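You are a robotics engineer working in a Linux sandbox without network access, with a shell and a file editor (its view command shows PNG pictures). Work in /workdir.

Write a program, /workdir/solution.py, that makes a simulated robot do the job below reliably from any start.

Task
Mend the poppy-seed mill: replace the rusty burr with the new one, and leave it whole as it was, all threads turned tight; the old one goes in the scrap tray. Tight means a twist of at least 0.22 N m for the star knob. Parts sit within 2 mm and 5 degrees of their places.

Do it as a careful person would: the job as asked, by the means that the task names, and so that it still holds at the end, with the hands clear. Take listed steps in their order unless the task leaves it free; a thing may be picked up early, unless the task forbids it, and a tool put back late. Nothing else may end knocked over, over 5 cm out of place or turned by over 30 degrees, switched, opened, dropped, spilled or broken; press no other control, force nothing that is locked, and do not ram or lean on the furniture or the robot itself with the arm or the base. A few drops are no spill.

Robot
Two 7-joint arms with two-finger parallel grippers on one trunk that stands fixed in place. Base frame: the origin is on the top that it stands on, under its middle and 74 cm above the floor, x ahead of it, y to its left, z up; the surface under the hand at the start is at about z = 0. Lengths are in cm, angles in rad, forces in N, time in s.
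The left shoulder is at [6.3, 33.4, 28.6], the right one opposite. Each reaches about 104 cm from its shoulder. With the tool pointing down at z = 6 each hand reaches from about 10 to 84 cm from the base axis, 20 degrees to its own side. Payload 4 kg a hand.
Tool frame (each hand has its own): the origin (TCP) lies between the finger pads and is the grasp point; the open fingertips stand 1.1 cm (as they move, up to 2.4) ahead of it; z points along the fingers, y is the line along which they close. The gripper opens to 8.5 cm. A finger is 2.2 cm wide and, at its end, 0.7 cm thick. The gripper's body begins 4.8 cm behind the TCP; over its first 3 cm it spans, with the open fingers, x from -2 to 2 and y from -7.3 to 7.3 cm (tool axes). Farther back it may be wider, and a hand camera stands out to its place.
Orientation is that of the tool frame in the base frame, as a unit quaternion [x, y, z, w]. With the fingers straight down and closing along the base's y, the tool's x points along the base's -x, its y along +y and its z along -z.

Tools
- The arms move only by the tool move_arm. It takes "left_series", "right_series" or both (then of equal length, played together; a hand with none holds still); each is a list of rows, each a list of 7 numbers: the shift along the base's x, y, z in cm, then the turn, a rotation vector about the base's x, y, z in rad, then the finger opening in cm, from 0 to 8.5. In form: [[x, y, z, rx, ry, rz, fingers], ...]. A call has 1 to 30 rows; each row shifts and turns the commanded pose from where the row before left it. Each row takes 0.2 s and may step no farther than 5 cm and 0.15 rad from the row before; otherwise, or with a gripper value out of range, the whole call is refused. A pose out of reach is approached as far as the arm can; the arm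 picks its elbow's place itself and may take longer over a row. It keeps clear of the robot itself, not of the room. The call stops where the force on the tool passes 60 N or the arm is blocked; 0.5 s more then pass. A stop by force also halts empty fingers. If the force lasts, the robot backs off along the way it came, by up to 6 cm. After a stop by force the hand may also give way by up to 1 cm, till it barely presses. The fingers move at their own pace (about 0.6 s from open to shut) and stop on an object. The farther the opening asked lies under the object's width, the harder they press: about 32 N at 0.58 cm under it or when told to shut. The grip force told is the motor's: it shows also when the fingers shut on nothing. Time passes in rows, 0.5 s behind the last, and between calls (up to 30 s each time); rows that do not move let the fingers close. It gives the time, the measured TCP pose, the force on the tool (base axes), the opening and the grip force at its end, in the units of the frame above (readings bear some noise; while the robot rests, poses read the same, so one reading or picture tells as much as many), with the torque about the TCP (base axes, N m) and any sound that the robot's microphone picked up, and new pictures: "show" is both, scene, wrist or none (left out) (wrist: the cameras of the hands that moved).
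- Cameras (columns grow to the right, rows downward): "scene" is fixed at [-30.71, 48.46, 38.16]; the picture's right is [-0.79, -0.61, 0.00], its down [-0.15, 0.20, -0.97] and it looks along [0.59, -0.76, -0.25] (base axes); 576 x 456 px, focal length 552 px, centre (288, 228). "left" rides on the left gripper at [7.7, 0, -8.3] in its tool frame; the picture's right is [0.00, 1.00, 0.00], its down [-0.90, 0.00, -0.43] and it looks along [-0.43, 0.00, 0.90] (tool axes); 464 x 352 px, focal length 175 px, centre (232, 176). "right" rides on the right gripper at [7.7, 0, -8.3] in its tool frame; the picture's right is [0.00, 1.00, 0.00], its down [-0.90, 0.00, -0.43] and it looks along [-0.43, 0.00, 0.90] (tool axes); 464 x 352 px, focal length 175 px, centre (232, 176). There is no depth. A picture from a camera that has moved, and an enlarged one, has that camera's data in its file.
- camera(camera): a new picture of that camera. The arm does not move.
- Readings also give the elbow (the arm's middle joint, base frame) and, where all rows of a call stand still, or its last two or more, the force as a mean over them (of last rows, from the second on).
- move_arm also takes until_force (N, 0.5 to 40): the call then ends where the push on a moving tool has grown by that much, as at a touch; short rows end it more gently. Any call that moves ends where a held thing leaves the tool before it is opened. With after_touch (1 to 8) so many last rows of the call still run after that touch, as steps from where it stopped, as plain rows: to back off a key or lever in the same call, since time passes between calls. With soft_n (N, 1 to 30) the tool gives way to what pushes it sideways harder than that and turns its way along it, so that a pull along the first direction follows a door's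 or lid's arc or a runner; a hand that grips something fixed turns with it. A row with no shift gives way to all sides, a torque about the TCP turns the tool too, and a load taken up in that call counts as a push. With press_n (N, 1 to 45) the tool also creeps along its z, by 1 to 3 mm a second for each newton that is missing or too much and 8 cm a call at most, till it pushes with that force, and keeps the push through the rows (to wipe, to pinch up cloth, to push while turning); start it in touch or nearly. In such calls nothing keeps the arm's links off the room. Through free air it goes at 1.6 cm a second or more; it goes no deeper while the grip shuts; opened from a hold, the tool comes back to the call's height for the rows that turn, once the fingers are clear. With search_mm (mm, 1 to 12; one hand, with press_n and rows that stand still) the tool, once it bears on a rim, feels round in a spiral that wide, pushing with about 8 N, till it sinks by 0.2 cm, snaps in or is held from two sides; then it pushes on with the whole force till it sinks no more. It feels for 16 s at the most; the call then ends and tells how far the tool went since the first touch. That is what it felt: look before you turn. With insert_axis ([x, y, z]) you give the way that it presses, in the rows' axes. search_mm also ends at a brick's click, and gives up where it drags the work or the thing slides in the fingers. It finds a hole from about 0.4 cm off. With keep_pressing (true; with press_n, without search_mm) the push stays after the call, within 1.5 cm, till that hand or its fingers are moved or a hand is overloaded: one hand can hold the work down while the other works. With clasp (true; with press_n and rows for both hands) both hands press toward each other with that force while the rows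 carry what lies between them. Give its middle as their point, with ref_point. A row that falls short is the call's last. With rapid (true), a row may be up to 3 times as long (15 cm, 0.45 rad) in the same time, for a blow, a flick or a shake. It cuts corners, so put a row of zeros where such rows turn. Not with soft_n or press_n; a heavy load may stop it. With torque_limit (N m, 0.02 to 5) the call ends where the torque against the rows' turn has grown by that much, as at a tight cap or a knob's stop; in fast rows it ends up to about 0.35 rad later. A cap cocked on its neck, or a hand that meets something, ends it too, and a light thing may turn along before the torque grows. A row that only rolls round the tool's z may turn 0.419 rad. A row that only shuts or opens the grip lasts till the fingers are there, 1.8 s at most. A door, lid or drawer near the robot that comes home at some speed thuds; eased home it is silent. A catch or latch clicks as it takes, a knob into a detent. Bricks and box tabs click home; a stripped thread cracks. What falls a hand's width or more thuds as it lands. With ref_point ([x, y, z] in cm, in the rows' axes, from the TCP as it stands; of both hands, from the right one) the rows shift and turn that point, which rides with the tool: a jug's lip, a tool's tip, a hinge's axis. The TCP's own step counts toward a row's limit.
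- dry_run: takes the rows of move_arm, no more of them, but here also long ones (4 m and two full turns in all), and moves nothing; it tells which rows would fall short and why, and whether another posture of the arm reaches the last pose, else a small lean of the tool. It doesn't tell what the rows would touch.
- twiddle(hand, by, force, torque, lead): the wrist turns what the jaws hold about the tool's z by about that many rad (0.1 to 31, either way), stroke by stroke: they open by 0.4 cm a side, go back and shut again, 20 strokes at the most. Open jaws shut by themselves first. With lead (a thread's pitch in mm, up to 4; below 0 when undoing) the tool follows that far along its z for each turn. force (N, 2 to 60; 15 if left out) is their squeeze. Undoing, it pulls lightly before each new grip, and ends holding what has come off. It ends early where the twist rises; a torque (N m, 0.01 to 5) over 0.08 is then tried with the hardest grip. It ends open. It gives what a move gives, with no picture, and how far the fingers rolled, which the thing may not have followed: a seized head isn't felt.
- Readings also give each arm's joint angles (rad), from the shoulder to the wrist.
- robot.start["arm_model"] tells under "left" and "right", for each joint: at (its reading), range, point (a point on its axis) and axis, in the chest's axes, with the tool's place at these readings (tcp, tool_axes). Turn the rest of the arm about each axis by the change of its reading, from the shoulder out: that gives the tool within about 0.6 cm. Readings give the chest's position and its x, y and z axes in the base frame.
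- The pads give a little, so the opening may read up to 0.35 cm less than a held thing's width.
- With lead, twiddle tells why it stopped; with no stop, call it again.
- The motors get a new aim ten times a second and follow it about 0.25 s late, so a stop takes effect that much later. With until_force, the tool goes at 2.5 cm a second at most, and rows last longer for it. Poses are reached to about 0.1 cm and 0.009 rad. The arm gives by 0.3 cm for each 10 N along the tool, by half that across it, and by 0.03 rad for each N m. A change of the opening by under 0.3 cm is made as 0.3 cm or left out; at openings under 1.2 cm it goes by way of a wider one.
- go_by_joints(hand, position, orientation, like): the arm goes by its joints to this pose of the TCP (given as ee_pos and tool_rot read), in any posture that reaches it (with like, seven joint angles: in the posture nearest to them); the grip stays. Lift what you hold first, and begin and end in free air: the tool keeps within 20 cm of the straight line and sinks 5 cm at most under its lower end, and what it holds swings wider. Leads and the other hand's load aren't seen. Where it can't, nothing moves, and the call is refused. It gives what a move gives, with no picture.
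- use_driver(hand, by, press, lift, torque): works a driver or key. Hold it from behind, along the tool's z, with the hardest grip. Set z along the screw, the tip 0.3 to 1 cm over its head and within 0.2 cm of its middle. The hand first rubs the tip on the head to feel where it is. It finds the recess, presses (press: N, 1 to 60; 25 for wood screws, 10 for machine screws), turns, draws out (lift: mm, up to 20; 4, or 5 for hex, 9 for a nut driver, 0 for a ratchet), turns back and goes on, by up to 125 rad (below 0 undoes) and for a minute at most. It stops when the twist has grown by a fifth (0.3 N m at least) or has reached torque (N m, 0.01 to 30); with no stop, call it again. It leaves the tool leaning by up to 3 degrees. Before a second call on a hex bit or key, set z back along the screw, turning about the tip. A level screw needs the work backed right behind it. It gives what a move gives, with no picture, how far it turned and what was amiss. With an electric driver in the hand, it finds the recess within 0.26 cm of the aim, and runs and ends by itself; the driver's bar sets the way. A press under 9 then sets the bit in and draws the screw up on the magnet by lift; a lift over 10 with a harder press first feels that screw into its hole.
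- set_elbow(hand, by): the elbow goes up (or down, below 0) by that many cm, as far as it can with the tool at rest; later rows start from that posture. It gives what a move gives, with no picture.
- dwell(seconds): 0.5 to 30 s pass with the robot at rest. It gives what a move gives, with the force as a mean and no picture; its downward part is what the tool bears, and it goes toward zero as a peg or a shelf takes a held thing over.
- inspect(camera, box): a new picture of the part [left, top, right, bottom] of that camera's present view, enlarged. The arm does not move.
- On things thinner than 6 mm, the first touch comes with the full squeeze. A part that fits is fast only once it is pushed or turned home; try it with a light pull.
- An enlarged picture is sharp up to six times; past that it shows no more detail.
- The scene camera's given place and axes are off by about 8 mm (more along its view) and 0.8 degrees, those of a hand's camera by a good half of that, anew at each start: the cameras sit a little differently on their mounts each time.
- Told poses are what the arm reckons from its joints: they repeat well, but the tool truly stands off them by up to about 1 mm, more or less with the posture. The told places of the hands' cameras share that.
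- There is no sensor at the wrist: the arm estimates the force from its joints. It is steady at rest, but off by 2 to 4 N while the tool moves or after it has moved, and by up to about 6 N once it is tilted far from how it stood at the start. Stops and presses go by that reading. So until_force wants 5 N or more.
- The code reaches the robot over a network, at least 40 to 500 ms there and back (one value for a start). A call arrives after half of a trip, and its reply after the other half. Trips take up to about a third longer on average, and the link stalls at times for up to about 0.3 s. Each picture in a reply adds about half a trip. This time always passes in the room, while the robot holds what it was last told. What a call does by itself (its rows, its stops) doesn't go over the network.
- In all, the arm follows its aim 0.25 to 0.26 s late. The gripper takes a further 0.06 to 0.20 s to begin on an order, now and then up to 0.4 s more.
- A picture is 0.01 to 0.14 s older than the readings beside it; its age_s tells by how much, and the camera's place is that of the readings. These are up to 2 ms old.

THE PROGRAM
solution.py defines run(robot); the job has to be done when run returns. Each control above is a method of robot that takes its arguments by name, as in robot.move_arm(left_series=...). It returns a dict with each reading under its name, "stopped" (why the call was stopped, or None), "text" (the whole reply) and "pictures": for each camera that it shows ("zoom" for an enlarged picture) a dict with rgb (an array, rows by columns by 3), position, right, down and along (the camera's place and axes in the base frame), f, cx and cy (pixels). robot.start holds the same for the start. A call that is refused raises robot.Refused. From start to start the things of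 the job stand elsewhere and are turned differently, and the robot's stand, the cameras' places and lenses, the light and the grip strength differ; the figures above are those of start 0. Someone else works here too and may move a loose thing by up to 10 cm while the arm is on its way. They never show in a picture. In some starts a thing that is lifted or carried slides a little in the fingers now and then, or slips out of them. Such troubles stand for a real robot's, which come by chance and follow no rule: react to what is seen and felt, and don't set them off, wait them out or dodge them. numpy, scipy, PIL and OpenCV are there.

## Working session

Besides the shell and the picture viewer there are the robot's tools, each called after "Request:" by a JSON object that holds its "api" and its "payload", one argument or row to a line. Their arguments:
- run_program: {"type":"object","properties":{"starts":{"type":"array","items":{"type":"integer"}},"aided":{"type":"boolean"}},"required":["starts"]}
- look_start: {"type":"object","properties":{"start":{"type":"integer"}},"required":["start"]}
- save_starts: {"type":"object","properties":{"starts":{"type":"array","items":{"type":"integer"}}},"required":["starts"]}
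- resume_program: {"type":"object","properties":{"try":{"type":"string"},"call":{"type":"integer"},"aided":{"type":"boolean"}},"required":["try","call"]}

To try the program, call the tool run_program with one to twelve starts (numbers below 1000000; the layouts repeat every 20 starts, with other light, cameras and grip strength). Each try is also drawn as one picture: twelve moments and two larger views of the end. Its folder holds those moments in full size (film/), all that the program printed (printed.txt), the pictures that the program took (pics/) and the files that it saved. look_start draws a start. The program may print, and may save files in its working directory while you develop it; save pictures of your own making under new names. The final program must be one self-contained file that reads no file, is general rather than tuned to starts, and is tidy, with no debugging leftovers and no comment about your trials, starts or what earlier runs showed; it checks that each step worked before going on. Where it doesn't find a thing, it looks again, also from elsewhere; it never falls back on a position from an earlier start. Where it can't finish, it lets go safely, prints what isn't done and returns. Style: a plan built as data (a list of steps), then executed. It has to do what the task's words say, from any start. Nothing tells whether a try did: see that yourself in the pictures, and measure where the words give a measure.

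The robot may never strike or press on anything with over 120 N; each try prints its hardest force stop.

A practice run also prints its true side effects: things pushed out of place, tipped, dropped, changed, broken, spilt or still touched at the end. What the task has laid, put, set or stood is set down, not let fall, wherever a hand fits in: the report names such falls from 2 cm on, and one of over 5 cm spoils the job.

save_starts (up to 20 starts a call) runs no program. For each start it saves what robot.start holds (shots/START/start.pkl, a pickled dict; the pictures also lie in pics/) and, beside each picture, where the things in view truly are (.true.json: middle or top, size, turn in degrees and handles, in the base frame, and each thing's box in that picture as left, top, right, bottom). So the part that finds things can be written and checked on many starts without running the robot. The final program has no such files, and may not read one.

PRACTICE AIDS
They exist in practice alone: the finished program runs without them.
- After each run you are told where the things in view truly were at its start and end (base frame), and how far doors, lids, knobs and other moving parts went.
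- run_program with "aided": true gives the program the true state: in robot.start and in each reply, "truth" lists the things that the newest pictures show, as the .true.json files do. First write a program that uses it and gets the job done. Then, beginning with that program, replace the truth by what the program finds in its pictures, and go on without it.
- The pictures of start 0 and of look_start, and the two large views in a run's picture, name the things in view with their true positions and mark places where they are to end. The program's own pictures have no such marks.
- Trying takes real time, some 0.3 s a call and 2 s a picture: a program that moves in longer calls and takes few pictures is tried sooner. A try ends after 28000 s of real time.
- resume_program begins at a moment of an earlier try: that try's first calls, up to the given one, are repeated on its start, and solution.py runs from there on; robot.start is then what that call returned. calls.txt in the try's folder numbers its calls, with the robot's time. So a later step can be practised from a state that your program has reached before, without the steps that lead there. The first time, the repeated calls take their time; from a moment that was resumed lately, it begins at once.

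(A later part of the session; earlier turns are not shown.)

```bash
cd /workdir; cat my/src/56_eye* my/src/58_crew*
```

```text
# ---------------------------------------------------------------- looking for the things

FAIR, SURE, PLAIN = 0.3, 0.55, 0.75  # merits of a fit
# How far a thing may be from where it is expected: along, then about, the base's axes.
STANDING = np.array([1.0, 1.0, 0.02, 0.002, 0.002, 0.3])
LYING = np.array([1.0, 1.0, 0.15, 0.08, 0.08, 0.3])
THREADED = np.array([0.1, 0.1, 0.4, 0.002, 0.002, 0.3])
GRIPPED = np.array([0.2, 0.2, 0.5, 0.012, 0.012, 0.1])
PINCHED = np.array([0.5, 0.5, 0.3, 0.08, 0.08, 0.15])
ASKEW_CAMERA = np.array([0, 0, 0.5, 0.01, 0.01, 0])


@dataclass
class Sighting:
    merit: float = 0.0
    frame: Frame = None
    carrier: object = None
    view: View = None


def best_of(sightings):
    return max(sightings, key=attrgetter("merit"))


def turned(frame, period):
    """A frame turned about the vertical in steps of 10 degrees, through all that looks different."""
    return [frame.moved(0, angle * UP) for angle in np.arange(0, period - 0.01, np.pi / 18)] or [frame]


def toppled(thing, place, floor):
    """The frames in which a thing may lie toppled with its middle over a place."""
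    frames = []
    for tilt, spin in thing.rests:
        for heading in np.radians(np.arange(0, 360 if tilt < 180 else 1, 15)):
            frame = Frame.at((0, 0, 0), heading, *np.radians([tilt, spin]))
            middle, lowest = frame.outer(thing.shape.middle * UP), frame.outer(thing.shape.skin)[:, 2].min()
            frames.append(frame.moved((*(place - middle)[:2], floor - lowest)))
    return frames


class Eye:
    """A hand's camera, and what is made out in its pictures."""

    MAX_ZOOM = 6

    def __init__(self, arm, bench):
        self.arm, self.bench = arm, bench
        self.mount, self.calibrated, self.table_colour = np.zeros(6), False, None
        self.first_picture = arm.robot.start["pictures"][arm.name]
        self.lens = View(self.first_picture, self.mount, None, [])
        self.offset = arm.tool.inverse().times(self.lens.told)

    def view(self, picture, subjects):
        blockers = [(hand_shape(self.arm.width), self.arm.tool), *self.bench.solids(but=subjects)]
        return View(picture, self.mount, self.table_colour, blockers)

    def overview(self):
        """A whole picture. The first one, taken over the table, tells the table's colour."""
        picture = self.arm.robot.camera(camera=self.arm.name)["pictures"][self.arm.name]
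        if self.table_colour is None:
            view = self.view(picture, ())
            pixels = view.pixels(level_shifts(18, 1) + (26, 0, 0))
            self.table_colour = np.median(view.sample(view.smooth, pixels[view.covers(pixels)][None])[0], 0)
            self.bench.carve(self.view(self.first_picture, ()))
        view = self.view(picture, ())
        self.bench.carve(view)
        return view

    def close_up(self, thing, middle, margin):
        """An enlarged picture of a thing, with a margin of so many cm round it."""
        self.lens.camera = self.arm.tool.times(self.offset)
        corners = middle + (thing.shape.reach * 0.9 + margin) * np.vstack([self.lens.camera.axes.T, -self.lens.camera.axes.T])
        pixels = np.clip(self.lens.pixels(corners), 0, self.lens.size)
        half = self.lens.size / 2 * np.clip((np.ptp(pixels, axis=0) / self.lens.size).max(), 1 / self.MAX_ZOOM, 0.95)
        centre = np.clip((pixels.min(0) + pixels.max(0)) / 2, half, self.lens.size - half)
        reply = self.arm.robot.inspect(camera=self.arm.name, box=[int(v) for v in (*(centre - half), *(centre + half))])
        return self.view(reply["pictures"]["zoom"], self.bench.with_riders(thing))

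    def sight(self, view, thing, guesses, shifts, leeway, carrier=None):
        leeway = leeway + (0 if self.calibrated else ASKEW_CAMERA)
        frame, merit = recognise(view, self.bench.body(thing), guesses, shifts, leeway)
        return Sighting(merit, turned_to_teeth(view, frame) if thing in (OLD_BURR, NEW_BURR) else frame, carrier, view)

    def close_up_at(self, thing, frame, margin):
        return self.close_up(thing, frame.outer(thing.shape.middle), margin)

    def sight_loose(self, thing):
        """Looks for a thing on the table just where it was."""
        frame, shifts = self.bench.frame(thing), level_shifts(1.2, 0.12)
        view = self.close_up_at(thing, frame, 1.5)
        if frame.tilt >= TOPPLED:
            return self.sight(view, thing, [frame], shifts / 3, LYING)
        sighting = self.sight(view, thing, [frame], shifts, STANDING)
        if sighting.merit < PLAIN and thing.shape.period:
            return best_of([sighting, self.sight_standing(view, thing, frame.place, shifts)])
        return sighting

    def sight_standing(self, view, thing, spot, shifts):
        """Looks for a thing that stands near a spot, however it is turned."""
        heading = (self.bench.whereabouts(thing) or ORIGIN).heading - thing.shape.period / 2
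        rough = self.sight(view, thing, turned(Frame.at(spot, heading), thing.shape.period), shifts, STANDING)
        guesses = turned(rough.frame.moved(0, (heading - rough.frame.heading) * UP), thing.shape.period)
        return best_of([rough, self.sight(view, thing, guesses, level_shifts(0.2, 0.1), STANDING)])

    def sight_threaded(self, part):
        """Looks for a part on the spindle."""
        seat = Frame.at(self.bench.frame(MILL).outer(part.seat * UP))
        view = self.close_up(part, seat.outer(part.shape.middle * UP), 1.0 + np.hypot(*part.shape.middle[:2]))
        sighting = self.sight(view, part, turned(seat, part.shape.period), np.arange(0, 0.9, 0.2)[:, None] * UP,
                              THREADED, MILL)
        height = sighting.frame.place[2] - part.seat
        sighting.frame = Frame.at(seat.place + UP * height * (height > 0.3 and self.calibrated), sighting.frame.heading)
        return sighting

    def sight_held(self, part):
        """Looks for a part between the fingers."""
        frame = self.bench.frame(part)
        guesses = turned(frame, part.shape.period) if part is KNOB and frame.tilt < TOPPLED else [frame]
        return self.sight(self.close_up_at(part, frame, 1.0), part, guesses, np.arange(-1, 0.35, 0.1)[:, None] * UP,
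                          GRIPPED if frame.tilt < TOPPLED else PINCHED, self.arm)

    def scan(self, thing):
        """Looks for a thing in all of the present view."""
        best = self.sight_threaded(thing) if self.fits_on_spindle(thing) else Sighting()
        view = self.overview()
        places = likely_places(view, thing, self.bench.whereabouts(thing))
        for place in [place for place in places if self.may_lie_at(thing, place, view)][:4]:
            if best.merit < PLAIN:
                best = best_of([best, self.sight_near(thing, place)])
        return best

    def fits_on_spindle(self, thing):
        """Whether the parts that it rests on, and no others, are on the mill."""
        if not isinstance(thing, Part) or not self.bench.knows(MILL):
            return False
        below = [part.seat for part in self.bench.with_riders(MILL)[1:] if part is not thing]
        return sorted(below) == [part.seat for part in (OLD_BURR, HOPPER, COLLAR) if part.seat < thing.seat]

    def may_lie_at(self, thing, place, view):
        """Whether a place is on the table, in plain sight, and taken neither by the robot nor by another part."""
        hand, tool = view.blockers[0]
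        taken = [(self.arm.shoulder * (x, y, 0), 4 + thing.patch[2]) for x, y in ((0, 0), (1, 1), (1, -1))]
        taken += [(self.bench.frame(part).place, 0.7 * part.patch[2]) for part in self.bench.others([thing])
                  if isinstance(part, Part) and self.bench.carrier(part) is None]
        return (self.bench.table()[cell_of(place)]
                and not hand.hides(tool.inner(place[None]), tool.inner(view.camera.place))[0]
                and all(np.hypot(*(middle - place)[:2]) > radius for middle, radius in taken))

    def sight_near(self, thing, place):
        """Looks for a thing, standing or toppled, round a place where its colour showed."""
        _, height, radius = thing.patch
        reach = 0.8 + 0.4 * radius
        view = self.close_up(thing, place + height * UP, reach + 1)
        shifts = level_shifts(reach, reach / 12)
        sightings = [Sighting()]
        may_have_fallen = thing.rests and self.bench.whereabouts(thing)
        for floor in (0.0, TRAY_FLOOR, BOARD_TOP, DISH_FLOOR) if may_have_fallen else (0.0,):
            spot = place + floor * (view.camera.place - place - height * UP) / (view.camera.place[2] - height)
            if floor == self.bench.floor(spot) or not may_have_fallen:
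                sightings.append(self.sight_standing(view, thing, spot, shifts))
                if may_have_fallen and sightings[-1].merit < PLAIN:
                    sightings.append(self.sight(view, thing, toppled(thing, spot, floor), shifts, LYING))
                    sightings[-1].merit *= 0.85
        for sighting in sightings[1:]:
            sighting.merit *= standing_out(view, self.bench.body(thing), sighting.frame)
        return best_of(sightings)

    def see(self, thing):
        """Measures anew where a thing is. Raises Trouble where it doesn't show."""
        carrier = self.bench.carrier(thing)
        sighting = (self.sight_held if carrier is self.arm else self.sight_threaded if carrier else self.sight_loose)(thing)
        if carrier is None and sighting.merit < SURE and (elsewhere := self.scan(thing)).merit > SURE:
            sighting = elsewhere
        before = self.bench.frame(thing)
        moved = np.hypot(*(sighting.frame.place - before.place)[:2]) > (0.3 if before.tilt < TOPPLED else 1.0)
        if sighting.merit < (SURE if carrier is None and self.calibrated and moved else FAIR):
            if carrier is not self.arm:
                self.bench.lose(thing)
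            raise Trouble(f"the {thing.name} doesn't show where it should")
        self.bench.put(thing, sighting.frame, sighting.carrier)
        if sighting.carrier is MILL:
            self.bench.first_headings.setdefault(thing.seat, self.bench.own_frame(thing).heading)
        return sighting

    def calibrate(self, sightings):
        """Finds how the camera sits on its mount from several sightings of the mill."""
        if len(sightings) < 2:
            raise Trouble("there are too few views of the mill")
        mount, quality = calibrate([s.view for s in sightings], self.bench.body(MILL), [s.frame for s in sightings])
        if quality < FAIR:
            raise Trouble("the views of the mill don't agree")
        self.mount, self.calibrated = mount, True


# ---------------------------------------------------------------- getting the hands about

HEADINGS = np.radians(np.arange(0, 360, 15))
HIGH = 40.0  # a height from which an arm may go by its joints


class NoWay(Trouble):
    """No arm gets to a place."""


class Crew:
    """Both arms: which of them is at work, and how it gets to where it is needed."""

    EASY = 2.0  # the cost of a route that needs no bettering

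    def __init__(self, robot, bench):
        self.bench = bench
        self.arms = [Arm(robot, "left"), Arm(robot, "right")]
        self.arm, self.resting = self.arms[0], set()
        self.free_height = 0.0
        self.setbacks = Counter()  # how often each arm has been stopped on its way

    def other(self, arm):
        return self.arms[arm is self.arms[0]]

    def free_stop(self, poses, extra_cost=0.0):
        return Stop(np.array(poses)[:, None], finger_balls(Arm.OPEN), self.bench.posts(), extra_cost=extra_cost)

    def room(self, arms_in_the_way=()):
        balls = [rod_balls(start, end, radius, int(np.linalg.norm(np.subtract(start, end))) + 2)
                 for start, end, radius in MAST_RODS]
        balls += [rod_balls(arm.shoulder, arm.chain.points[0], 5.5, 15) for arm in self.arms]
        balls += [arm.chain.balls(arm.joints[None], finger_balls(arm.width))[0] for arm in arms_in_the_way]
        return Room(self.bench.heights(), np.concatenate(balls))

    def awkwardness(self):
        """For each cell of the table, how much speaks against working there."""
        reaches = [np.linalg.norm(CELLS - arm.shoulder[:2], axis=-1) for arm in self.arms]
        elbow_room = self.room().distance[:, :, 14]
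        return (0.2 * np.maximum(13 - elbow_room, 0) + 0.06 * np.maximum(21 - elbow_room, 0)
                + sum(0.1 * np.maximum(30 - reach, 0) + 0.03 * np.maximum(reach - 58, 0) for reach in reaches))

    def route(self, arm, planner, stops):
        """The best route from the arm's present posture or, with an empty hand, from an easier one."""
        routes = [planner.best([Route(0.0, arm.joints, arm.pose)], stops)]
        if not arm.holds and (routes[0] is None or routes[0].cost > self.EASY * len(stops)):
            postures = zip(*arm.chain.easy_postures(arm.shoulder + 42 * flat(-0.35 * arm.side) + HIGH * UP))
            routes.append(planner.best([Route(1.0, *posture, posture) for posture in postures], stops))
        return min(filter(None, routes), key=attrgetter("cost"), default=None)

    def go(self, arm, stops):
        """Brings an arm to the first of the stops, in a way that suits the later ones."""
        route = self.route(arm, Planner(arm.chain, self.room([self.other(arm)])), stops)
        if route is None:
            raise NoWay(f"the {arm.name} hand finds no way")
        self.resting.discard(arm)
        self.free_height = 0.0
        way = route.way
        if route.fresh_start:
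            high = at_height(arm.pose, max(HIGH, arm.pose[2]))
            arm.follow([high, high * (1, 1, 1, 1, 0)])
            arm.go_by_joints(*route.fresh_start)
            way = way + [0, 0, 0, 2 * np.pi * np.round((arm.pose[3] - route.fresh_start[1][3]) / (2 * np.pi)), 0]
        if not arm.follow(way):
            self.setbacks[arm] += 1
            raise Trouble(f"the {arm.name} hand was stopped: {arm.stopped}")
        self.free_height = way[-1, 2] if arm is self.arm else 0.0

    def back_out(self, **options):
        """Raises the hand at work to the height from which it came down; tells whether it got there."""
        by = self.free_height - self.arm.pose[2]
        return by < 0.1 or self.arm.rise(by, **options)

    def choose(self, plans):
        """Sets to work the arm that does best with any of the plans (lists of stops), and returns that plan."""
        offers = []
        for arm in sorted(self.arms, key=lambda arm: arm is not self.arm):
            planner = Planner(arm.chain, self.room(self.resting - {arm}))
            for stops in plans:
                if route := self.route(arm, planner, stops):
                    offers.append((route.cost / len(stops) + 0.5 * (arm in self.resting) + self.setbacks[arm], arm, stops))
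            if self.other(arm) in self.resting and offers and min(offers, key=itemgetter(0))[0] < self.EASY:
                break
        if not offers:
            raise NoWay("neither hand finds a way")
        _, self.arm, stops = min(offers, key=itemgetter(0))
        self.rest(self.other(self.arm))
        return stops

    def rest(self, arm):
        if arm not in self.resting:
            self.go(arm, [self.free_stop(pose_at((32, 45 * arm.side, 40), HEADINGS[[0, 2, -2]]))])
            self.resting.add(arm)
```

```bash
cd /workdir; cat my/src/60_job*
```

```text
# ---------------------------------------------------------------- taking hold of a part
# A grip is the frame of a part in the tool frame.

LEAN_RANGE = np.radians([-28, 57])  # beyond these the hand's body would meet the table
RIGHTING_LEANS = np.radians([-28, -10, 0, 30, 57])
SPARE_LEANS = {0.0: 1.0, BURR_LEAN: 2.0, -0.45: 2.5}  # for tight places, each with what is against it
HOVER = 7.0                         # how far over the table a part is carried to or from it
OVER_SPINDLE = SPINDLE_TOP + 3.0    # and the height of its underside on the way to or from the spindle


def by_the_waist(part, frame):
    """Whether a part is taken as when it stands. That holds too for the hopper tipped onto its crank."""
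    return frame.tilt < (1.0 if part is HOPPER else TOPPLED)


def grip_width(part, frame):
    return (part.waist if by_the_waist(part, frame) else part.belt)[1]


def grip_poses(part, frame, threaded):
    """The ways to take a part as it lies: poses that give the same grip, and what is against that grip."""
    if not by_the_waist(part, frame):
        return righting_poses(part, frame)
    height, width, below = part.waist
    lowest = frame.outer((height - (below if threaded else min(below, height - 0.1))) * UP)
    sides = [([frame.heading], -1), ([frame.heading + np.pi], 1)] if part is HOPPER else [(HEADINGS, 0)]
    leans = {part.lean: 0.0} if threaded else {**SPARE_LEANS, part.lean: 0.0}
    return [(pose_at(lowest, headings, lean + side * frame.tilt, (-1.1 * np.sign(lean), 0, tip_ahead(width))), cost)
            for (headings, side), (lean, cost) in product(sides, leans.items())]


def righting_poses(part, frame):
    """The ways to take a toppled part; the more upright the hand can then set it down, the better."""
    height, width, least_angle = part.belt
    ahead = np.arctan2(*frame.axes[1::-1, 2]) + (HEADINGS if frame.tilt > np.pi - TOPPLED else np.zeros(1))
    ways = []
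    for back, skew, lean in product((0, np.pi), (0, -0.45, 0.45), RIGHTING_LEANS):
        if abs(angle := wrap(lean + frame.tilt * np.cos(back))) >= least_angle:
            tilt_left = abs(angle - np.clip(angle, *LEAN_RANGE))
            poses = pose_at(frame.outer(height * UP), ahead + back + skew, lean, (0, 0, tip_ahead(width) - 0.6))
            ways.append((poses, 4 * tilt_left + 0.5 * abs(lean) + 10 * abs(skew)))
    return ways


def upright_lean(grip):
    """The lean of the hand at which a part stands upright, or as nearly so as can be."""
    return np.clip(np.arctan2(grip.axes[0, 2], -grip.axes[2, 2]), *LEAN_RANGE)


def resting_poses(part, grip, places, headings):
    """The poses in which a part stands on these places."""
    lean = upright_lean(grip)
    middle = grip.outer(part.shape.middle * UP)
    depth = ((middle - grip.outer(part.shape.skin)) @ (np.sin(lean), 0, -np.cos(lean))).max()
    return pose_at(places + depth * UP, headings, lean, middle)


# ---------------------------------------------------------------- the job

TIGHT = 0.4  # N m, with a good margin over what is asked
DOWN = [0, 0, -1]
PAST_THE_LOAD = (2, 0, 20)  # a point of the tool frame that the hand's camera sees beside what the hand holds


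class Job:
    """The steps of the job. Each looks first where things are, so that it can be begun again after a mishap."""

    ATTEMPTS = 10
    CALIBRATION_LOOKS = ((-2.0, 0.0, 27), (0.0, 0.0, 25), (2.0, 0.0, 27), (0.7, 0.72, 25))  # heading, lean, height

    def __init__(self, robot):
        self.mishaps = (Trouble, robot.Refused)
        self.bench = Bench()
        self.crew = Crew(robot, self.bench)
        self.eyes = {arm: Eye(arm, self.bench) for arm in self.crew.arms}
        self.failed_grips = []

    @property
    def arm(self):
        return self.crew.arm

    @property
    def eye(self):
        return self.eyes[self.arm]

    def carry_out(self, step):
        """Tries a step till it is done; tells whether it is."""
        for _ in range(self.ATTEMPTS):
            try:
                step.action(self, *step.things)
                return True
            except self.mishaps as mishap:
                print(f"{step.words}: {mishap}")
                self.free_hand()
        return False

    def free_hand(self):
        """Leaves the hand at work empty and in free air, with what it held set down."""
        load = self.bench.with_riders(self.arm)[1:]
        with suppress(*self.mishaps):
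            if self.arm.holds and load and self.bench.knows(MILL) and self.crew.back_out(pace=0.5, until_force=10):
                self.set_down(load[0], self.over_table)
        with suppress(*self.mishaps):
            if self.arm.holds:
                self.crew.free_height = max(self.crew.free_height, self.arm.pose[2])
                self.arm.rise(-self.arm.pose[2], pace=0.4, until_force=6)
        for part in self.bench.with_riders(self.arm)[1:]:
            self.bench.lose(part)
        with suppress(*self.mishaps):
            if self.arm.opening == 0:
                self.arm.set_fingers(min(max(self.arm.width, 4.0) + 1.6, Arm.OPEN))
                self.arm.dwell(2.0)
            self.crew.back_out(pace=1.0)

    # -- looking

    def look_down_on(self, place):
        self.arm.opening = Arm.OPEN
        poses = [pose_at(place * (1, 1, 0) + height * UP, HEADINGS[::2], 0.35, self.eye.offset.place) for height in (38, 48)]
        stops = self.crew.choose([[self.crew.free_stop(np.concatenate(poses), np.repeat([0, 1.0], len(poses[0])))]])
        self.crew.go(self.arm, stops)

    def look_round(self, thing):
        """Looks from all sides at what stands round a thing."""
        for k in range(3):
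            with suppress(NoWay):
                self.look_down_on(self.bench.frame(thing).place + 10 * flat(k * 2 * np.pi / 3))
                self.eye.overview()

    def viewpoints(self, thing):
        """Yields cameras to search with: all that are over the table, then one hand's at place after place."""
        last = self.bench.whereabouts(thing)
        if last is None:
            yield [eye for arm, eye in self.eyes.items() if arm not in self.crew.resting]
        near = [] if last is None else [last.place + 13 * flat(k * 2 * np.pi / 3) * (k > 0) for k in range(4)]
        for place in near + [np.array([x, y, 0]) for y in (0, -22, 22, -44, 44) for x in (18, 42)]:
            with suppress(Trouble):
                self.look_down_on(place)
                yield [self.eye]

    def locate(self, thing):
        """Searches for a thing whose place isn't known; the longer it takes, the less clear a sighting will do."""
        if self.bench.carrier(thing) is MILL:
            thing = MILL
        if self.bench.knows(thing):
            return
        best = Sighting()
        for looks, eyes in enumerate(self.viewpoints(thing)):
            best = best_of([best, *(eye.scan(thing) for eye in eyes)])
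            if best.merit > max(SURE - 0.02 * looks, FAIR):
                self.bench.put(thing, best.frame, best.carrier)
                return
        raise Trouble(f"the {thing.name} can't be found")

    def calibrate(self):
        """Looks at the mill from all sides to learn how the camera of the hand at work sits on its mount."""
        sightings, swing = [], np.linspace(-0.9, 0.9, 7)
        self.arm.opening = Arm.OPEN
        for turn, lean, height in self.CALIBRATION_LOOKS:
            place = self.bench.frame(MILL).place
            headings = np.arctan2(*(place - self.arm.shoulder)[1::-1]) + turn + swing
            with suppress(NoWay):
                self.crew.go(self.arm, [self.crew.free_stop(pose_at(place + height * UP, headings, lean), abs(swing))])
                self.eye.overview()
                sightings.append(self.eye.see(MILL))
        self.eye.calibrate(sightings)
        self.eye.see(MILL)

    # -- where a part can be brought

    def loaded_stop(self, part, grip, poses, among=(), extra_cost=0.0):
        tips = finger_balls(part.waist[1]) + part.balls(grip)
        return Stop(np.stack(poses, 1), tips, self.bench.posts([part]), self.bench.posts([part, *among]), extra_cost)

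    def over_table(self, part, grip):
        spots, costs = self.bench.free_spots(part, self.crew.awkwardness())
        headings = HEADINGS[::2]
        poses = resting_poses(part, grip, np.repeat(spots, len(headings), 0), np.tile(headings, len(spots)))
        return self.loaded_stop(part, grip, [raised(poses, HOVER), poses], extra_cost=np.repeat(costs, len(headings)))

    def over_tray(self, part, grip):
        poses = resting_poses(part, grip, self.bench.frame(TRAY).outer(TRAY_FLOOR * UP), HEADINGS)
        lookouts = pose_at(self.bench.frame(TRAY).place, HEADINGS, upright_lean(grip), PAST_THE_LOAD)
        return self.loaded_stop(part, grip, [lookouts, at_height(poses, lookouts[:, 2]), poses])

    def over_spindle(self, part, grip):
        if abs(upright_lean(grip) - part.lean) > 0.25:
            raise NoWay(f"the {part.name} can't go on the spindle in this grip")
        headings = self.threading_heading(part, grip, HEADINGS)
        turns = {NEW_BURR: (0, -TOOTH, 1.5 * TOOTH), KNOB: (0, -3.0)}.get(part, (0,))
        poses = [self.spindle_pose(grip, part.seat, headings + turn) for turn in turns]
        return self.loaded_stop(part, grip, [self.spindle_pose(grip, OVER_SPINDLE, headings), *poses],
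                                among=self.bench.with_riders(MILL))

    def threading_heading(self, part, grip, near):
        """The hand's heading that has the crank, or a burr's teeth, standing as they stood at first."""
        if not part.keyed:
            return near
        in_hand = tool_frame(np.array([0, 0, 0, 0, upright_lean(grip)])).times(grip).heading
        on_mill = self.bench.frame(MILL).heading + self.bench.first_headings.get(part.seat, 0.0)
        return near + wrap(on_mill - in_hand - near, part.keyed)

    def spindle_pose(self, grip, height, heading):
        return pose_at(self.bench.frame(MILL).outer(height * UP), heading, upright_lean(grip), grip.place)

    # -- handling a part

    def reach_for(self, part, destination=None):
        """Brings open fingers round a part, in a way that lets the hand go on to a destination."""
        self.locate(MILL)
        self.locate(part)
        stops = self.crew.choose(list(self.plans_for(part, destination)))
        if not self.eye.calibrated:
            self.calibrate()
        self.arm.opening = min(grip_width(part, self.bench.frame(part)) + 2.1, Arm.OPEN)
        self.crew.go(self.arm, stops)
        threaded = self.bench.carrier(part) is MILL
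        if threaded:
            self.eye.see(MILL)
        pose = self.aim_at(part, within=2.5)
        if not (self.arm.move_to(at_height(pose, self.arm.pose[2])) and self.arm.move_to(pose, pace=0.5, until_force=12)):
            self.give_up_grip(part, pose)
            raise Trouble(f"the fingers meet something on the way down to the {part.name}")
        self.arm.settle_at(pose if threaded else self.aim_at(part, within=0.8))

    def plans_for(self, part, destination):
        frame, threaded = self.bench.frame(part), self.bench.carrier(part) is MILL
        lift = OVER_SPINDLE - frame.place[2] if threaded else HOVER
        work_posts = self.bench.posts(self.bench.with_riders(MILL) if threaded else [part])
        tips = finger_balls(grip_width(part, frame) + 1.5)
        for poses, cost in grip_poses(part, frame, threaded):
            for failed in self.failed_grips:
                cost = cost + 4.0 * (np.abs(pose_offsets(poses, failed)) < (3, 3, 3, 0.6, 0.2)).all(1)
            stops = [Stop(np.stack([raised(poses, lift), poses, raised(poses, lift)], 1), tips, self.bench.posts(),
                          work_posts, cost)]
            with suppress(NoWay):
                yield stops + [destination(part, tool_frame(poses[0]).inverse().times(frame))] if destination else stops

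    def aim_at(self, part, within):
        """Looks at a part, and gives the pose for taking it that is most like the hand's present one."""
        self.eye.see(part)
        ways = grip_poses(part, self.bench.frame(part), self.bench.carrier(part) is MILL)
        offsets = pose_offsets(np.concatenate([poses for poses, _ in ways]), self.arm.pose)
        offset = offsets[np.abs(offsets[:, 3:]).sum(1).argmin()]
        if np.hypot(*offset[:2]) > within or np.abs(offset[3:]).sum() > 0.35:
            raise Trouble(f"the {part.name} has moved")
        return self.arm.pose + offset

    def give_up_grip(self, part, pose):
        """Notes that a part is better taken another way, and that it has to be looked for anew."""
        self.failed_grips.append(pose)
        if self.bench.carrier(part) is None:
            self.bench.lose(part)

    def take(self, part, destination):
        self.reach_for(part, destination)
        frame, screwed = self.bench.frame(part), part is KNOB and self.bench.carrier(part) is MILL
        grip = self.arm.tool.inverse().times(frame)
        if screwed:
            self.unscrew()
        else:
            self.arm.set_fingers(0)
        if not self.arm.holds or abs(self.arm.width - grip_width(part, frame)) > 0.6:
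            self.give_up_grip(part, self.arm.pose)
            raise Trouble(f"the fingers didn't shut on the {part.name}")
        self.bench.put(part, self.arm.tool.times(grip), self.arm)
        if not self.crew.back_out(pace=0.5, until_force=15):
            raise Trouble(f"the {part.name} doesn't lift off")

    def unscrew(self):
        effort = dict(force=20)
        for _ in range(8):
            self.arm.twiddle(by=-31, lead=-THREAD_PITCH, **effort)
            if "come off" in (self.arm.stopped or ""):
                return
            if self.arm.stopped:
                effort = dict(force=45, torque=2 * TIGHT)
        raise Trouble("the star knob doesn't come off")

    def bring(self, part, destination, landmark=None):
        """Carries a part to a destination, following the landmark that it depends on if that has moved."""
        for _ in range(3):
            self.crew.go(self.arm, [destination(part, self.bench.own_frame(part))])
            expected = landmark and self.bench.frame(landmark).place
            self.eye.see(part)
            if not landmark or np.hypot(*(self.eye.see(landmark).frame.place - expected)[:2]) < 2.0:
                return
        raise Trouble(f"the {landmark.name} keeps moving")

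    def set_down(self, part, destination, landmark=None):
        self.bring(part, destination, landmark)
        place = self.bench.frame(part).outer(part.shape.middle * UP) if landmark is None else self.bench.frame(landmark).place
        place = np.array([*place[:2], self.bench.floor(place)])
        pose = resting_poses(part, self.bench.own_frame(part), place, self.arm.pose[3])
        self.arm.move_to(at_height(pose, self.arm.pose[2]))
        self.arm.move_to(raised(pose, 1.5), pace=0.5, until_force=8)
        if self.arm.move_to(raised(pose, -0.8), pace=0.15, until_force=6) or self.arm.tool.place[2] > pose[2] + 1.2:
            self.bench.tops[cell_of(place)] = 3
            raise Trouble(f"the {part.name} doesn't touch down where it should")
        self.let_go(part, None)

    def let_go(self, part, carrier):
        """Opens the fingers, draws the hand back and looks how the part has been left."""
        self.bench.put(part, self.bench.frame(part), carrier)
        self.arm.set_fingers(min(self.arm.width + 1.5, Arm.OPEN))
        self.crew.back_out(pace=1.5)
        if carrier:
            self.eye.see(carrier)
        if self.bench.frame(part).tilt < TOPPLED:
            self.eye.see(part)
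        else:
            self.bench.lose(part)
            self.locate(part)

    # -- putting a part on the spindle

    def underside(self, part):
        return self.bench.frame(part).place[2]

    def lower(self, part, height, pace, force):
        """Lowers a part's underside to a height; tells whether it got there without a touch."""
        gap = self.underside(part) - height
        return gap < 0.05 or self.arm.rise(-gap, pace=pace, until_force=force)

    def centre_over_spindle(self, part):
        for gap in (1.5, 0.5):
            grip = self.bench.own_frame(part)
            heading = self.threading_heading(part, grip, self.arm.pose[3])
            self.arm.settle_at(self.spindle_pose(grip, SPINDLE_TOP - part.mouth + gap, heading), grip.place)
            if gap > 1:
                self.eye.see(part)

    def slide_on(self, part):
        """Lowers a part down the spindle, feeling round for the way on wherever it catches."""
        for height, pace, force in ((SPINDLE_TOP - part.mouth - 1.2, 0.15, 6), (part.seat + 1.2, 0.4, 10)):
            catches = 0
            while not self.lower(part, height, pace, force):
                if (catches := catches + 1) > 2:
                    raise Trouble(f"the {part.name} sticks on the spindle")
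                self.arm.play(np.array([self.arm.pose] * 3), press_n=8, search_mm=3, insert_axis=DOWN)

    def turn(self, part, turns, **options):
        """Turns a part about its own axis, by one amount after another."""
        grip, (*_, heading, lean) = self.bench.own_frame(part), self.arm.pose
        steps = np.concatenate([np.full(count := 1 + int(abs(turn) / 0.13), turn / count) for turn in turns])
        self.arm.follow(pose_at(self.arm.aim.outer(grip.place), heading + steps.cumsum(), lean, grip.place), **options)

    def bed_down(self, part):
        """Lowers a part till it bears, and rocks it home; gives the height at which its underside is then seen."""
        if self.lower(part, part.seat - 0.8, pace=0.1, force=6):
            raise Trouble(f"nothing bears the {part.name} where it should sit")
        self.turn(part, (0.05, -0.1, 0.05), turn_pace=0.02, press_n=6, insert_axis=DOWN)
        self.eye.see(part)
        return self.underside(part)

    def feel_for_hexagon(self, part):
        """Tries the burr tooth by tooth, and then in between, till it sits lower one way than another."""
        def level_at(teeth):
            self.arm.rise(0.8, pace=0.4)
            self.turn(part, [wrap(first + teeth * TOOTH - self.bench.frame(part).heading)])
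            return self.bed_down(part)

        first = self.bench.frame(part).heading
        levels = {0: self.underside(part)}
        for teeth in (1, -1, -0.5, 0.5, 1.5):
            levels[teeth] = level_at(teeth)
            lowest, seated = min(levels, key=levels.get), max(levels.values()) - 0.2
            if levels[lowest] < seated and (lowest == teeth or level_at(lowest) < seated):
                return
        raise Trouble(f"the {part.name} doesn't drop over the hexagon")

    def start_thread(self, part):
        """Turns the knob on under a light push, and tries with a light pull that it has caught."""
        if self.lower(part, SPINDLE_TOP - 0.8, pace=0.1, force=5):
            raise Trouble(f"the {part.name} misses the spindle")
        for _ in range(3):
            self.turn(part, [-1.0], press_n=6)
        before = self.arm.tool.place[2]
        self.arm.rise(0.5, pace=0.1)
        caught = self.arm.tool.place[2] < before + 0.15
        self.arm.rise(-0.3, pace=0.1)
        if not caught:
            raise Trouble(f"the {part.name} hasn't caught the thread")

    # -- the steps

    def survey(self):
        for arm in sorted(self.crew.arms, key=lambda arm: abs(arm.pose[1])):
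            swing = np.linspace(-0.6, 0.6, 5)
            poses = pose_at((24, 21 * arm.side, 38), swing - arm.side * np.pi / 2, 0.26)
            self.crew.go(arm, [self.crew.free_stop(poses, 2 * abs(swing))])
        for eye in self.eyes.values():
            eye.overview()
        for thing in (MILL, TRAY, NEW_BURR):
            self.locate(thing)
        self.look_down_on(self.bench.frame(MILL).place)
        for thing in (MILL, HOPPER, KNOB):
            self.eye.see(thing)

    def set_aside(self, part):
        self.locate(MILL)
        self.locate(part)
        if not self.bench.stands_free(part):
            self.shift(part)

    def shift(self, part):
        try:
            self.take(part, self.over_table)
        except NoWay:
            self.look_round(part)
            raise
        self.set_down(part, self.over_table)
        if not self.bench.stands_free(part):
            raise Trouble(f"the {part.name} doesn't stand on the table")

    def deliver(self, part, destination):
        """Takes a part for a destination, by way of a handier place if no hand can do both."""
        try:
            self.take(part, destination)
        except NoWay:
            self.shift(part)
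            self.take(part, destination)

    def scrap(self, part):
        self.locate(TRAY)
        self.deliver(part, self.over_tray)
        self.set_down(part, self.over_tray, TRAY)
        if not self.bench.in_tray(part):
            raise Trouble(f"the {part.name} doesn't lie in the tray")

    def put_on(self, part):
        self.set_aside(part)
        self.deliver(part, self.over_spindle)
        self.bring(part, self.over_spindle, MILL)
        self.centre_over_spindle(part)
        if part is KNOB:
            self.start_thread(part)
        else:
            self.slide_on(part)
            self.bed_down(part)
            if part is NEW_BURR:
                self.feel_for_hexagon(part)
            if self.underside(part) > part.seat + 0.3:
                raise Trouble(f"the {part.name} doesn't go down to its seat")
        self.let_go(part, MILL)

    def tighten(self, part):
        self.locate(part)
        if self.bench.carrier(part) is not MILL:
            self.put_on(part)
        self.reach_for(part)
        for _ in range(8):
            self.arm.twiddle(by=31, lead=THREAD_PITCH, force=20, torque=TIGHT)
            if self.arm.stopped:
                break
        verdict = self.arm.stopped or "it keeps turning"
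        self.let_go(part, MILL)
        if "torque asked for" not in verdict:
            raise Trouble(verdict)
        if self.underside(part) > part.seat + 0.3:
            raise Trouble(f"the {part.name} binds before it is down")

    def check_scrap(self, part):
        self.locate(TRAY)
        self.look_down_on(self.bench.frame(TRAY).place)
        self.eye.see(TRAY)
        self.locate(part)
        self.eye.see(part)
        if not self.bench.in_tray(part):
            self.scrap(part)

    def stand_back(self):
        for arm in self.crew.arms:
            self.crew.rest(arm)


@dataclass(frozen=True)
class Step:
    words: str
    action: callable
    things: tuple = ()


PLAN = [
    Step("find the mill, the scrap tray and the new burr", Job.survey),
    Step("unscrew the star knob and set it aside", Job.set_aside, (KNOB,)),
    Step("set the brass collar aside", Job.set_aside, (COLLAR,)),
    Step("set the hopper aside", Job.set_aside, (HOPPER,)),
    Step("lay the rusty burr in the scrap tray", Job.scrap, (OLD_BURR,)),
    Step("seat the new burr", Job.put_on, (NEW_BURR,)),
    Step("put the hopper back", Job.put_on, (HOPPER,)),
    Step("put the brass collar back", Job.put_on, (COLLAR,)),
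    Step("start the star knob on its thread", Job.put_on, (KNOB,)),
    Step("turn the star knob tight", Job.tighten, (KNOB,)),
    Step("check that the rusty burr lies in the tray", Job.check_scrap, (OLD_BURR,)),
    Step("draw the hands clear", Job.stand_back),
]


def run(robot):
    job = Job(robot)
    for number, step in enumerate(PLAN):
        if not job.carry_out(step):
            job.carry_out(PLAN[-1])
            print("Not done: " + "; ".join(undone.words for undone in PLAN[number:-1] or [step]))
            return
    print("The mill is mended.")
```

```bash
cd /workdir; cat my/dev2.py my/exp_tor.py; ls runs/023_start704; wc -l runs/023_start7*/log.txt
```

```text
# ================= dev wrapper
import pickle as _pk, builtins as _bi, time as _time, traceback as _tb
_LOG=open('log.txt','w'); _EV=[]; _S=[]; _R=[None]
def _log(*a): _bi.print(*a,file=_LOG,flush=True)
def print(*a): _log('>>>',*a); _EV.append(f"{_R[0].last['clock']:.0f}s "+' '.join(map(str,a)))
_TN={MILL:('poppy-seed mill base',17.8),NEW_BURR:('new burr',2.8),OLD_BURR:('rusty burr',2.8),HOPPER:('hopper with crank',9.6),COLLAR:('brass collar',1.2),KNOB:('star knob',2.5),TRAY:('scrap tray',2.2)}
_SN={t.shape:t.name for t in _TN}
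class Logged:
    def __init__(s,r):
        s._r=r; s.start=r.start; s.Refused=r.Refused; s.truth={}; s.meta=[]; s.tag=''; s.n=0; s._t(r.start); s.last=r.start
    def _t(s,rep):
        for t in rep.get('truth',[]) or []: s.truth[t['name']]=t
    def __getattr__(s,k):
        f=getattr(s._r,k)
        def g(**kw):
            try: rep=f(**kw)
            except s.Refused as e: _log('REFUSED',k,e); raise
            s._t(rep); s.n+=1
            if 'left_ee_pos' in rep: s.last=rep
            for name,p in rep.get('pictures',{}).items():
                p['index']=len(s.meta)
                s.meta.append(dict(tag=s.tag,n=s.n,cam=kw.get('camera'),truth={t['name']:t for t in rep.get('truth',[]) or []},known=dict(s.truth),c={a:b for a,b in p.items() if a!='rgb'},read={a:b for a,b in s.last.items() if a.startswith(('left','right'))}))
            if k not in('camera','inspect','dry_run'):
                h=kw.get('hand') or ('left' if 'left_series' in kw else 'right')
                o={a:(np.round(b,2).tolist() if a!='hand' and not isinstance(b,str) else b) for a,b in kw.items() if 'series' not in a and a not in('hand','orientation','like','insert_axis')}
                ex={a:b for a,b in rep.items() if not(a.startswith(('left','right','chest','stopped')) or a in('clock','text','truth','pictures'))}
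                ps=pose_of(np.zeros(3),Rotation.from_quat(rep[h+'_tool_rot']).as_matrix())
                _log(f"  #{s.n} {rep['clock']} {k[:4]} {h[0]} {o or ''} -> {rep[h+'_ee_pos']} h{np.degrees(ps[3]):.0f} l{np.degrees(ps[4]):.0f} F{rep[h+'_ft_force']} Tz{rep[h+'_ft_torque'][2]} w{rep[h+'_gripper_width']}/{rep[h+'_finger_force']:.0f} q{np.round(rep[h+'_joint angles'],1).tolist()} {(rep['stopped'] or '')[:110]} {ex or ''}")
            return rep
        return g
_view=Eye.view
def _v(self,picture,subjects):
    v=_view(self,picture,subjects); v.index=picture.get('index'); v.width=self.arm.width; return v
Eye.view=_v
_sight=Eye.sight
def _s(self,view,thing,guesses,shifts,leeway,carrier=None):
    t0=_time.process_time(); r=_sight(self,view,thing,guesses,shifts,leeway,carrier); name,ht=_TN[thing]
    t=_R[0].meta[view.index]['truth'].get(name); err=None; txt=''
    if t:
        y=np.radians(t['yaw']); c=np.array(t['centre'],float)
        if t.get('tilt',0)<15:
            err=r.frame.place-(c-[0,0,ht/2]-(2.62*flat(y) if thing is HOPPER else 0))
            txt=f"err {np.round(err,2).tolist()}"+(f" yaw {np.degrees(wrap(r.frame.heading-y,thing.shape.period)):.1f}" if thing.shape.period else f" teeth {np.degrees(wrap(r.frame.heading-y,TOOTH)):.1f}" if 'burr' in name else '')
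        else: txt=f"TRUE {t['centre']} tilt {t['tilt']} yaw {t['yaw']}"
    pl=lambda so:[(_SN.get(sh,'hand'),f.place,f.axes) for sh,f in so]
    _S.append(dict(index=view.index,thing=thing.name,guesses=[(g.place,g.axes) for g in guesses],shifts=shifts,leeway=leeway,body=pl(self.bench.body(thing)),blockers=pl(view.blockers),width=view.width,mount=self.mount,colour=self.table_colour,cal=self.calibrated,
        carrier='hand' if carrier is self.arm else 'mill' if carrier else 'loose',merit=r.merit,frame=(r.frame.place,r.frame.axes),err=err,truth=t,step=_R[0].tag))
    _log(f"    S{len(_S)-1} p{view.index} {thing.name} {_S[-1]['carrier']} g{len(guesses)} merit {r.merit:.2f} at {np.round(r.frame.place,2).tolist()} tilt {np.degrees(r.frame.tilt):.1f} {txt} {_time.process_time()-t0:.1f}s")
    return r
Eye.sight=_s
_cal=Eye.calibrate
def _c(self,s): _cal(self,s); _log('CAL',self.arm.name,len(s),np.round(self.mount[:3],2),np.round(np.degrees(self.mount[3:]),2))
Eye.calibrate=_c
_route=Crew.route
def _r(self,arm,planner,stops):
    t0=_time.process_time(); r=_route(self,arm,planner,stops)
    _log('    route',arm.name[0],len(stops),r and (round(r.cost,2),np.round(r.way[-1],1).tolist(),'cruise',round(r.way[0,2]),bool(r.fresh_start)),f'{_time.process_time()-t0:.1f}s'); return r
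Crew.route=_r
_co=Job.carry_out
def _carry(self,step):
    _R[0].tag=step.words; _R[0].job=self; _log('=====',step.words); return _co(self,step)
Job.carry_out=_carry
_run=run
def run(robot):
    r=_R[0]=Logged(robot)
    try: _run(r)
    except Exception: print('CRASH',_tb.format_exc()[-900:])
    finally:
        _pk.dump(r.meta,open('meta.pkl','wb')); _pk.dump(_S,open('sights.pkl','wb')); np.save('tops.npy',r.job.bench.tops)
        _bi.print('\n'.join(e[:200] if 'CRASH' not in e else e for e in [e for e in _EV if "injected" not in e][-22:]))
_near=Eye.sight_near
def _n(self,thing,place):
    r=_near(self,thing,place); _log(f"    NEAR {thing.name} {np.round(place[:2],1).tolist()} -> {r.merit:.2f}"+(f" {np.round(r.frame.place,1).tolist()} tilt {np.degrees(r.frame.tilt):.0f}" if r.frame else '')); return r
Eye.sight_near=_n


# ================= dev: drop torture
_rng=[None]; _NT=2
def _torture(self,part):
    R=_R[0]
    if _rng[0] is None: _rng[0]=np.random.default_rng(int(R.start['pictures']['left']['rgb'].sum()))
    rng=_rng[0]; toppled_n=0
    for k in range(5):
        if toppled_n>=_NT: break
        try:
            self.take(part,self.over_table); arm=self.arm
            self.crew.go(arm,[self.over_table(part,self.bench.own_frame(part))]); self.crew.free_height=0
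            lean=arm.pose[4]; p=arm.pose.copy(); p[4]=lean-rng.uniform(1.2,1.5) if lean>0.3 else rng.uniform(0.7,1.4); p[2]+=rng.uniform(3,8)
            arm.follow([raised(arm.pose,p[2]-arm.pose[2]),p]); w=arm.width+1.5
            arm.note(arm.robot.move_arm(**{arm.name+'_series':[[0,0,0,0,0,0,w]]*2})); arm.aim=arm.tool; arm.set_fingers(0)
        except self.mishaps as e: _log('setup trouble',e)
        self.free_hand(); t0=R.last['clock']; n0=len(_EV)
        ok=_co(self,Step('T',Job.set_aside,(part,)))
        ev=[e.split(' ',1)[1] for e in _EV[n0:]]; del _EV[n0:]
        tilts=[e.split()[-1] for e in ev if 'found' in e and 'tilt' in e]
        t=R.truth.get(_TN[part][0],{})
        if not ok or tilts[:1]!=['0']:
            toppled_n+=1
            print('OK' if ok else 'FAIL',part.name,f"{R.last['clock']-t0:.0f}s tilts {'>'.join(tilts)} true {t.get('tilt',0)} mishaps {sum('T:' in e for e in ev)}",'' if ok else ev[-1][-40:])
        if not ok: break
PLAN[1:]=[Step('nb',_torture,(NEW_BURR,)),PLAN[1],Step('kn',_torture,(KNOB,)),PLAN[2],Step('co',_torture,(COLLAR,)),PLAN[3],Step('ho',_torture,(HOPPER,)),PLAN[-1]]
_put=Bench.put
def _p(self,thing,frame,carrier=None):
    was=self.knows(thing); _put(self,thing,frame,carrier)
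    if not was and isinstance(thing,Part) and thing in self.last_seen: print('  found',thing.name,np.round(frame.place).tolist(),'tilt',round(np.degrees(frame.tilt)))
Bench.put=_p
calls.txt
film
film.png
log.txt
meta.pkl
pics
printed.txt
sights.pkl
solution.py
tops.npy
   1651 runs/023_start701/log.txt
   2933 runs/023_start704/log.txt
   3117 runs/023_start706/log.txt
   1429 runs/023_start708/log.txt
   2302 runs/023_start710/log.txt
   3502 runs/023_start712/log.txt
   1624 runs/023_start714/log.txt
   3313 runs/023_start715/log.txt
  19871 total
```

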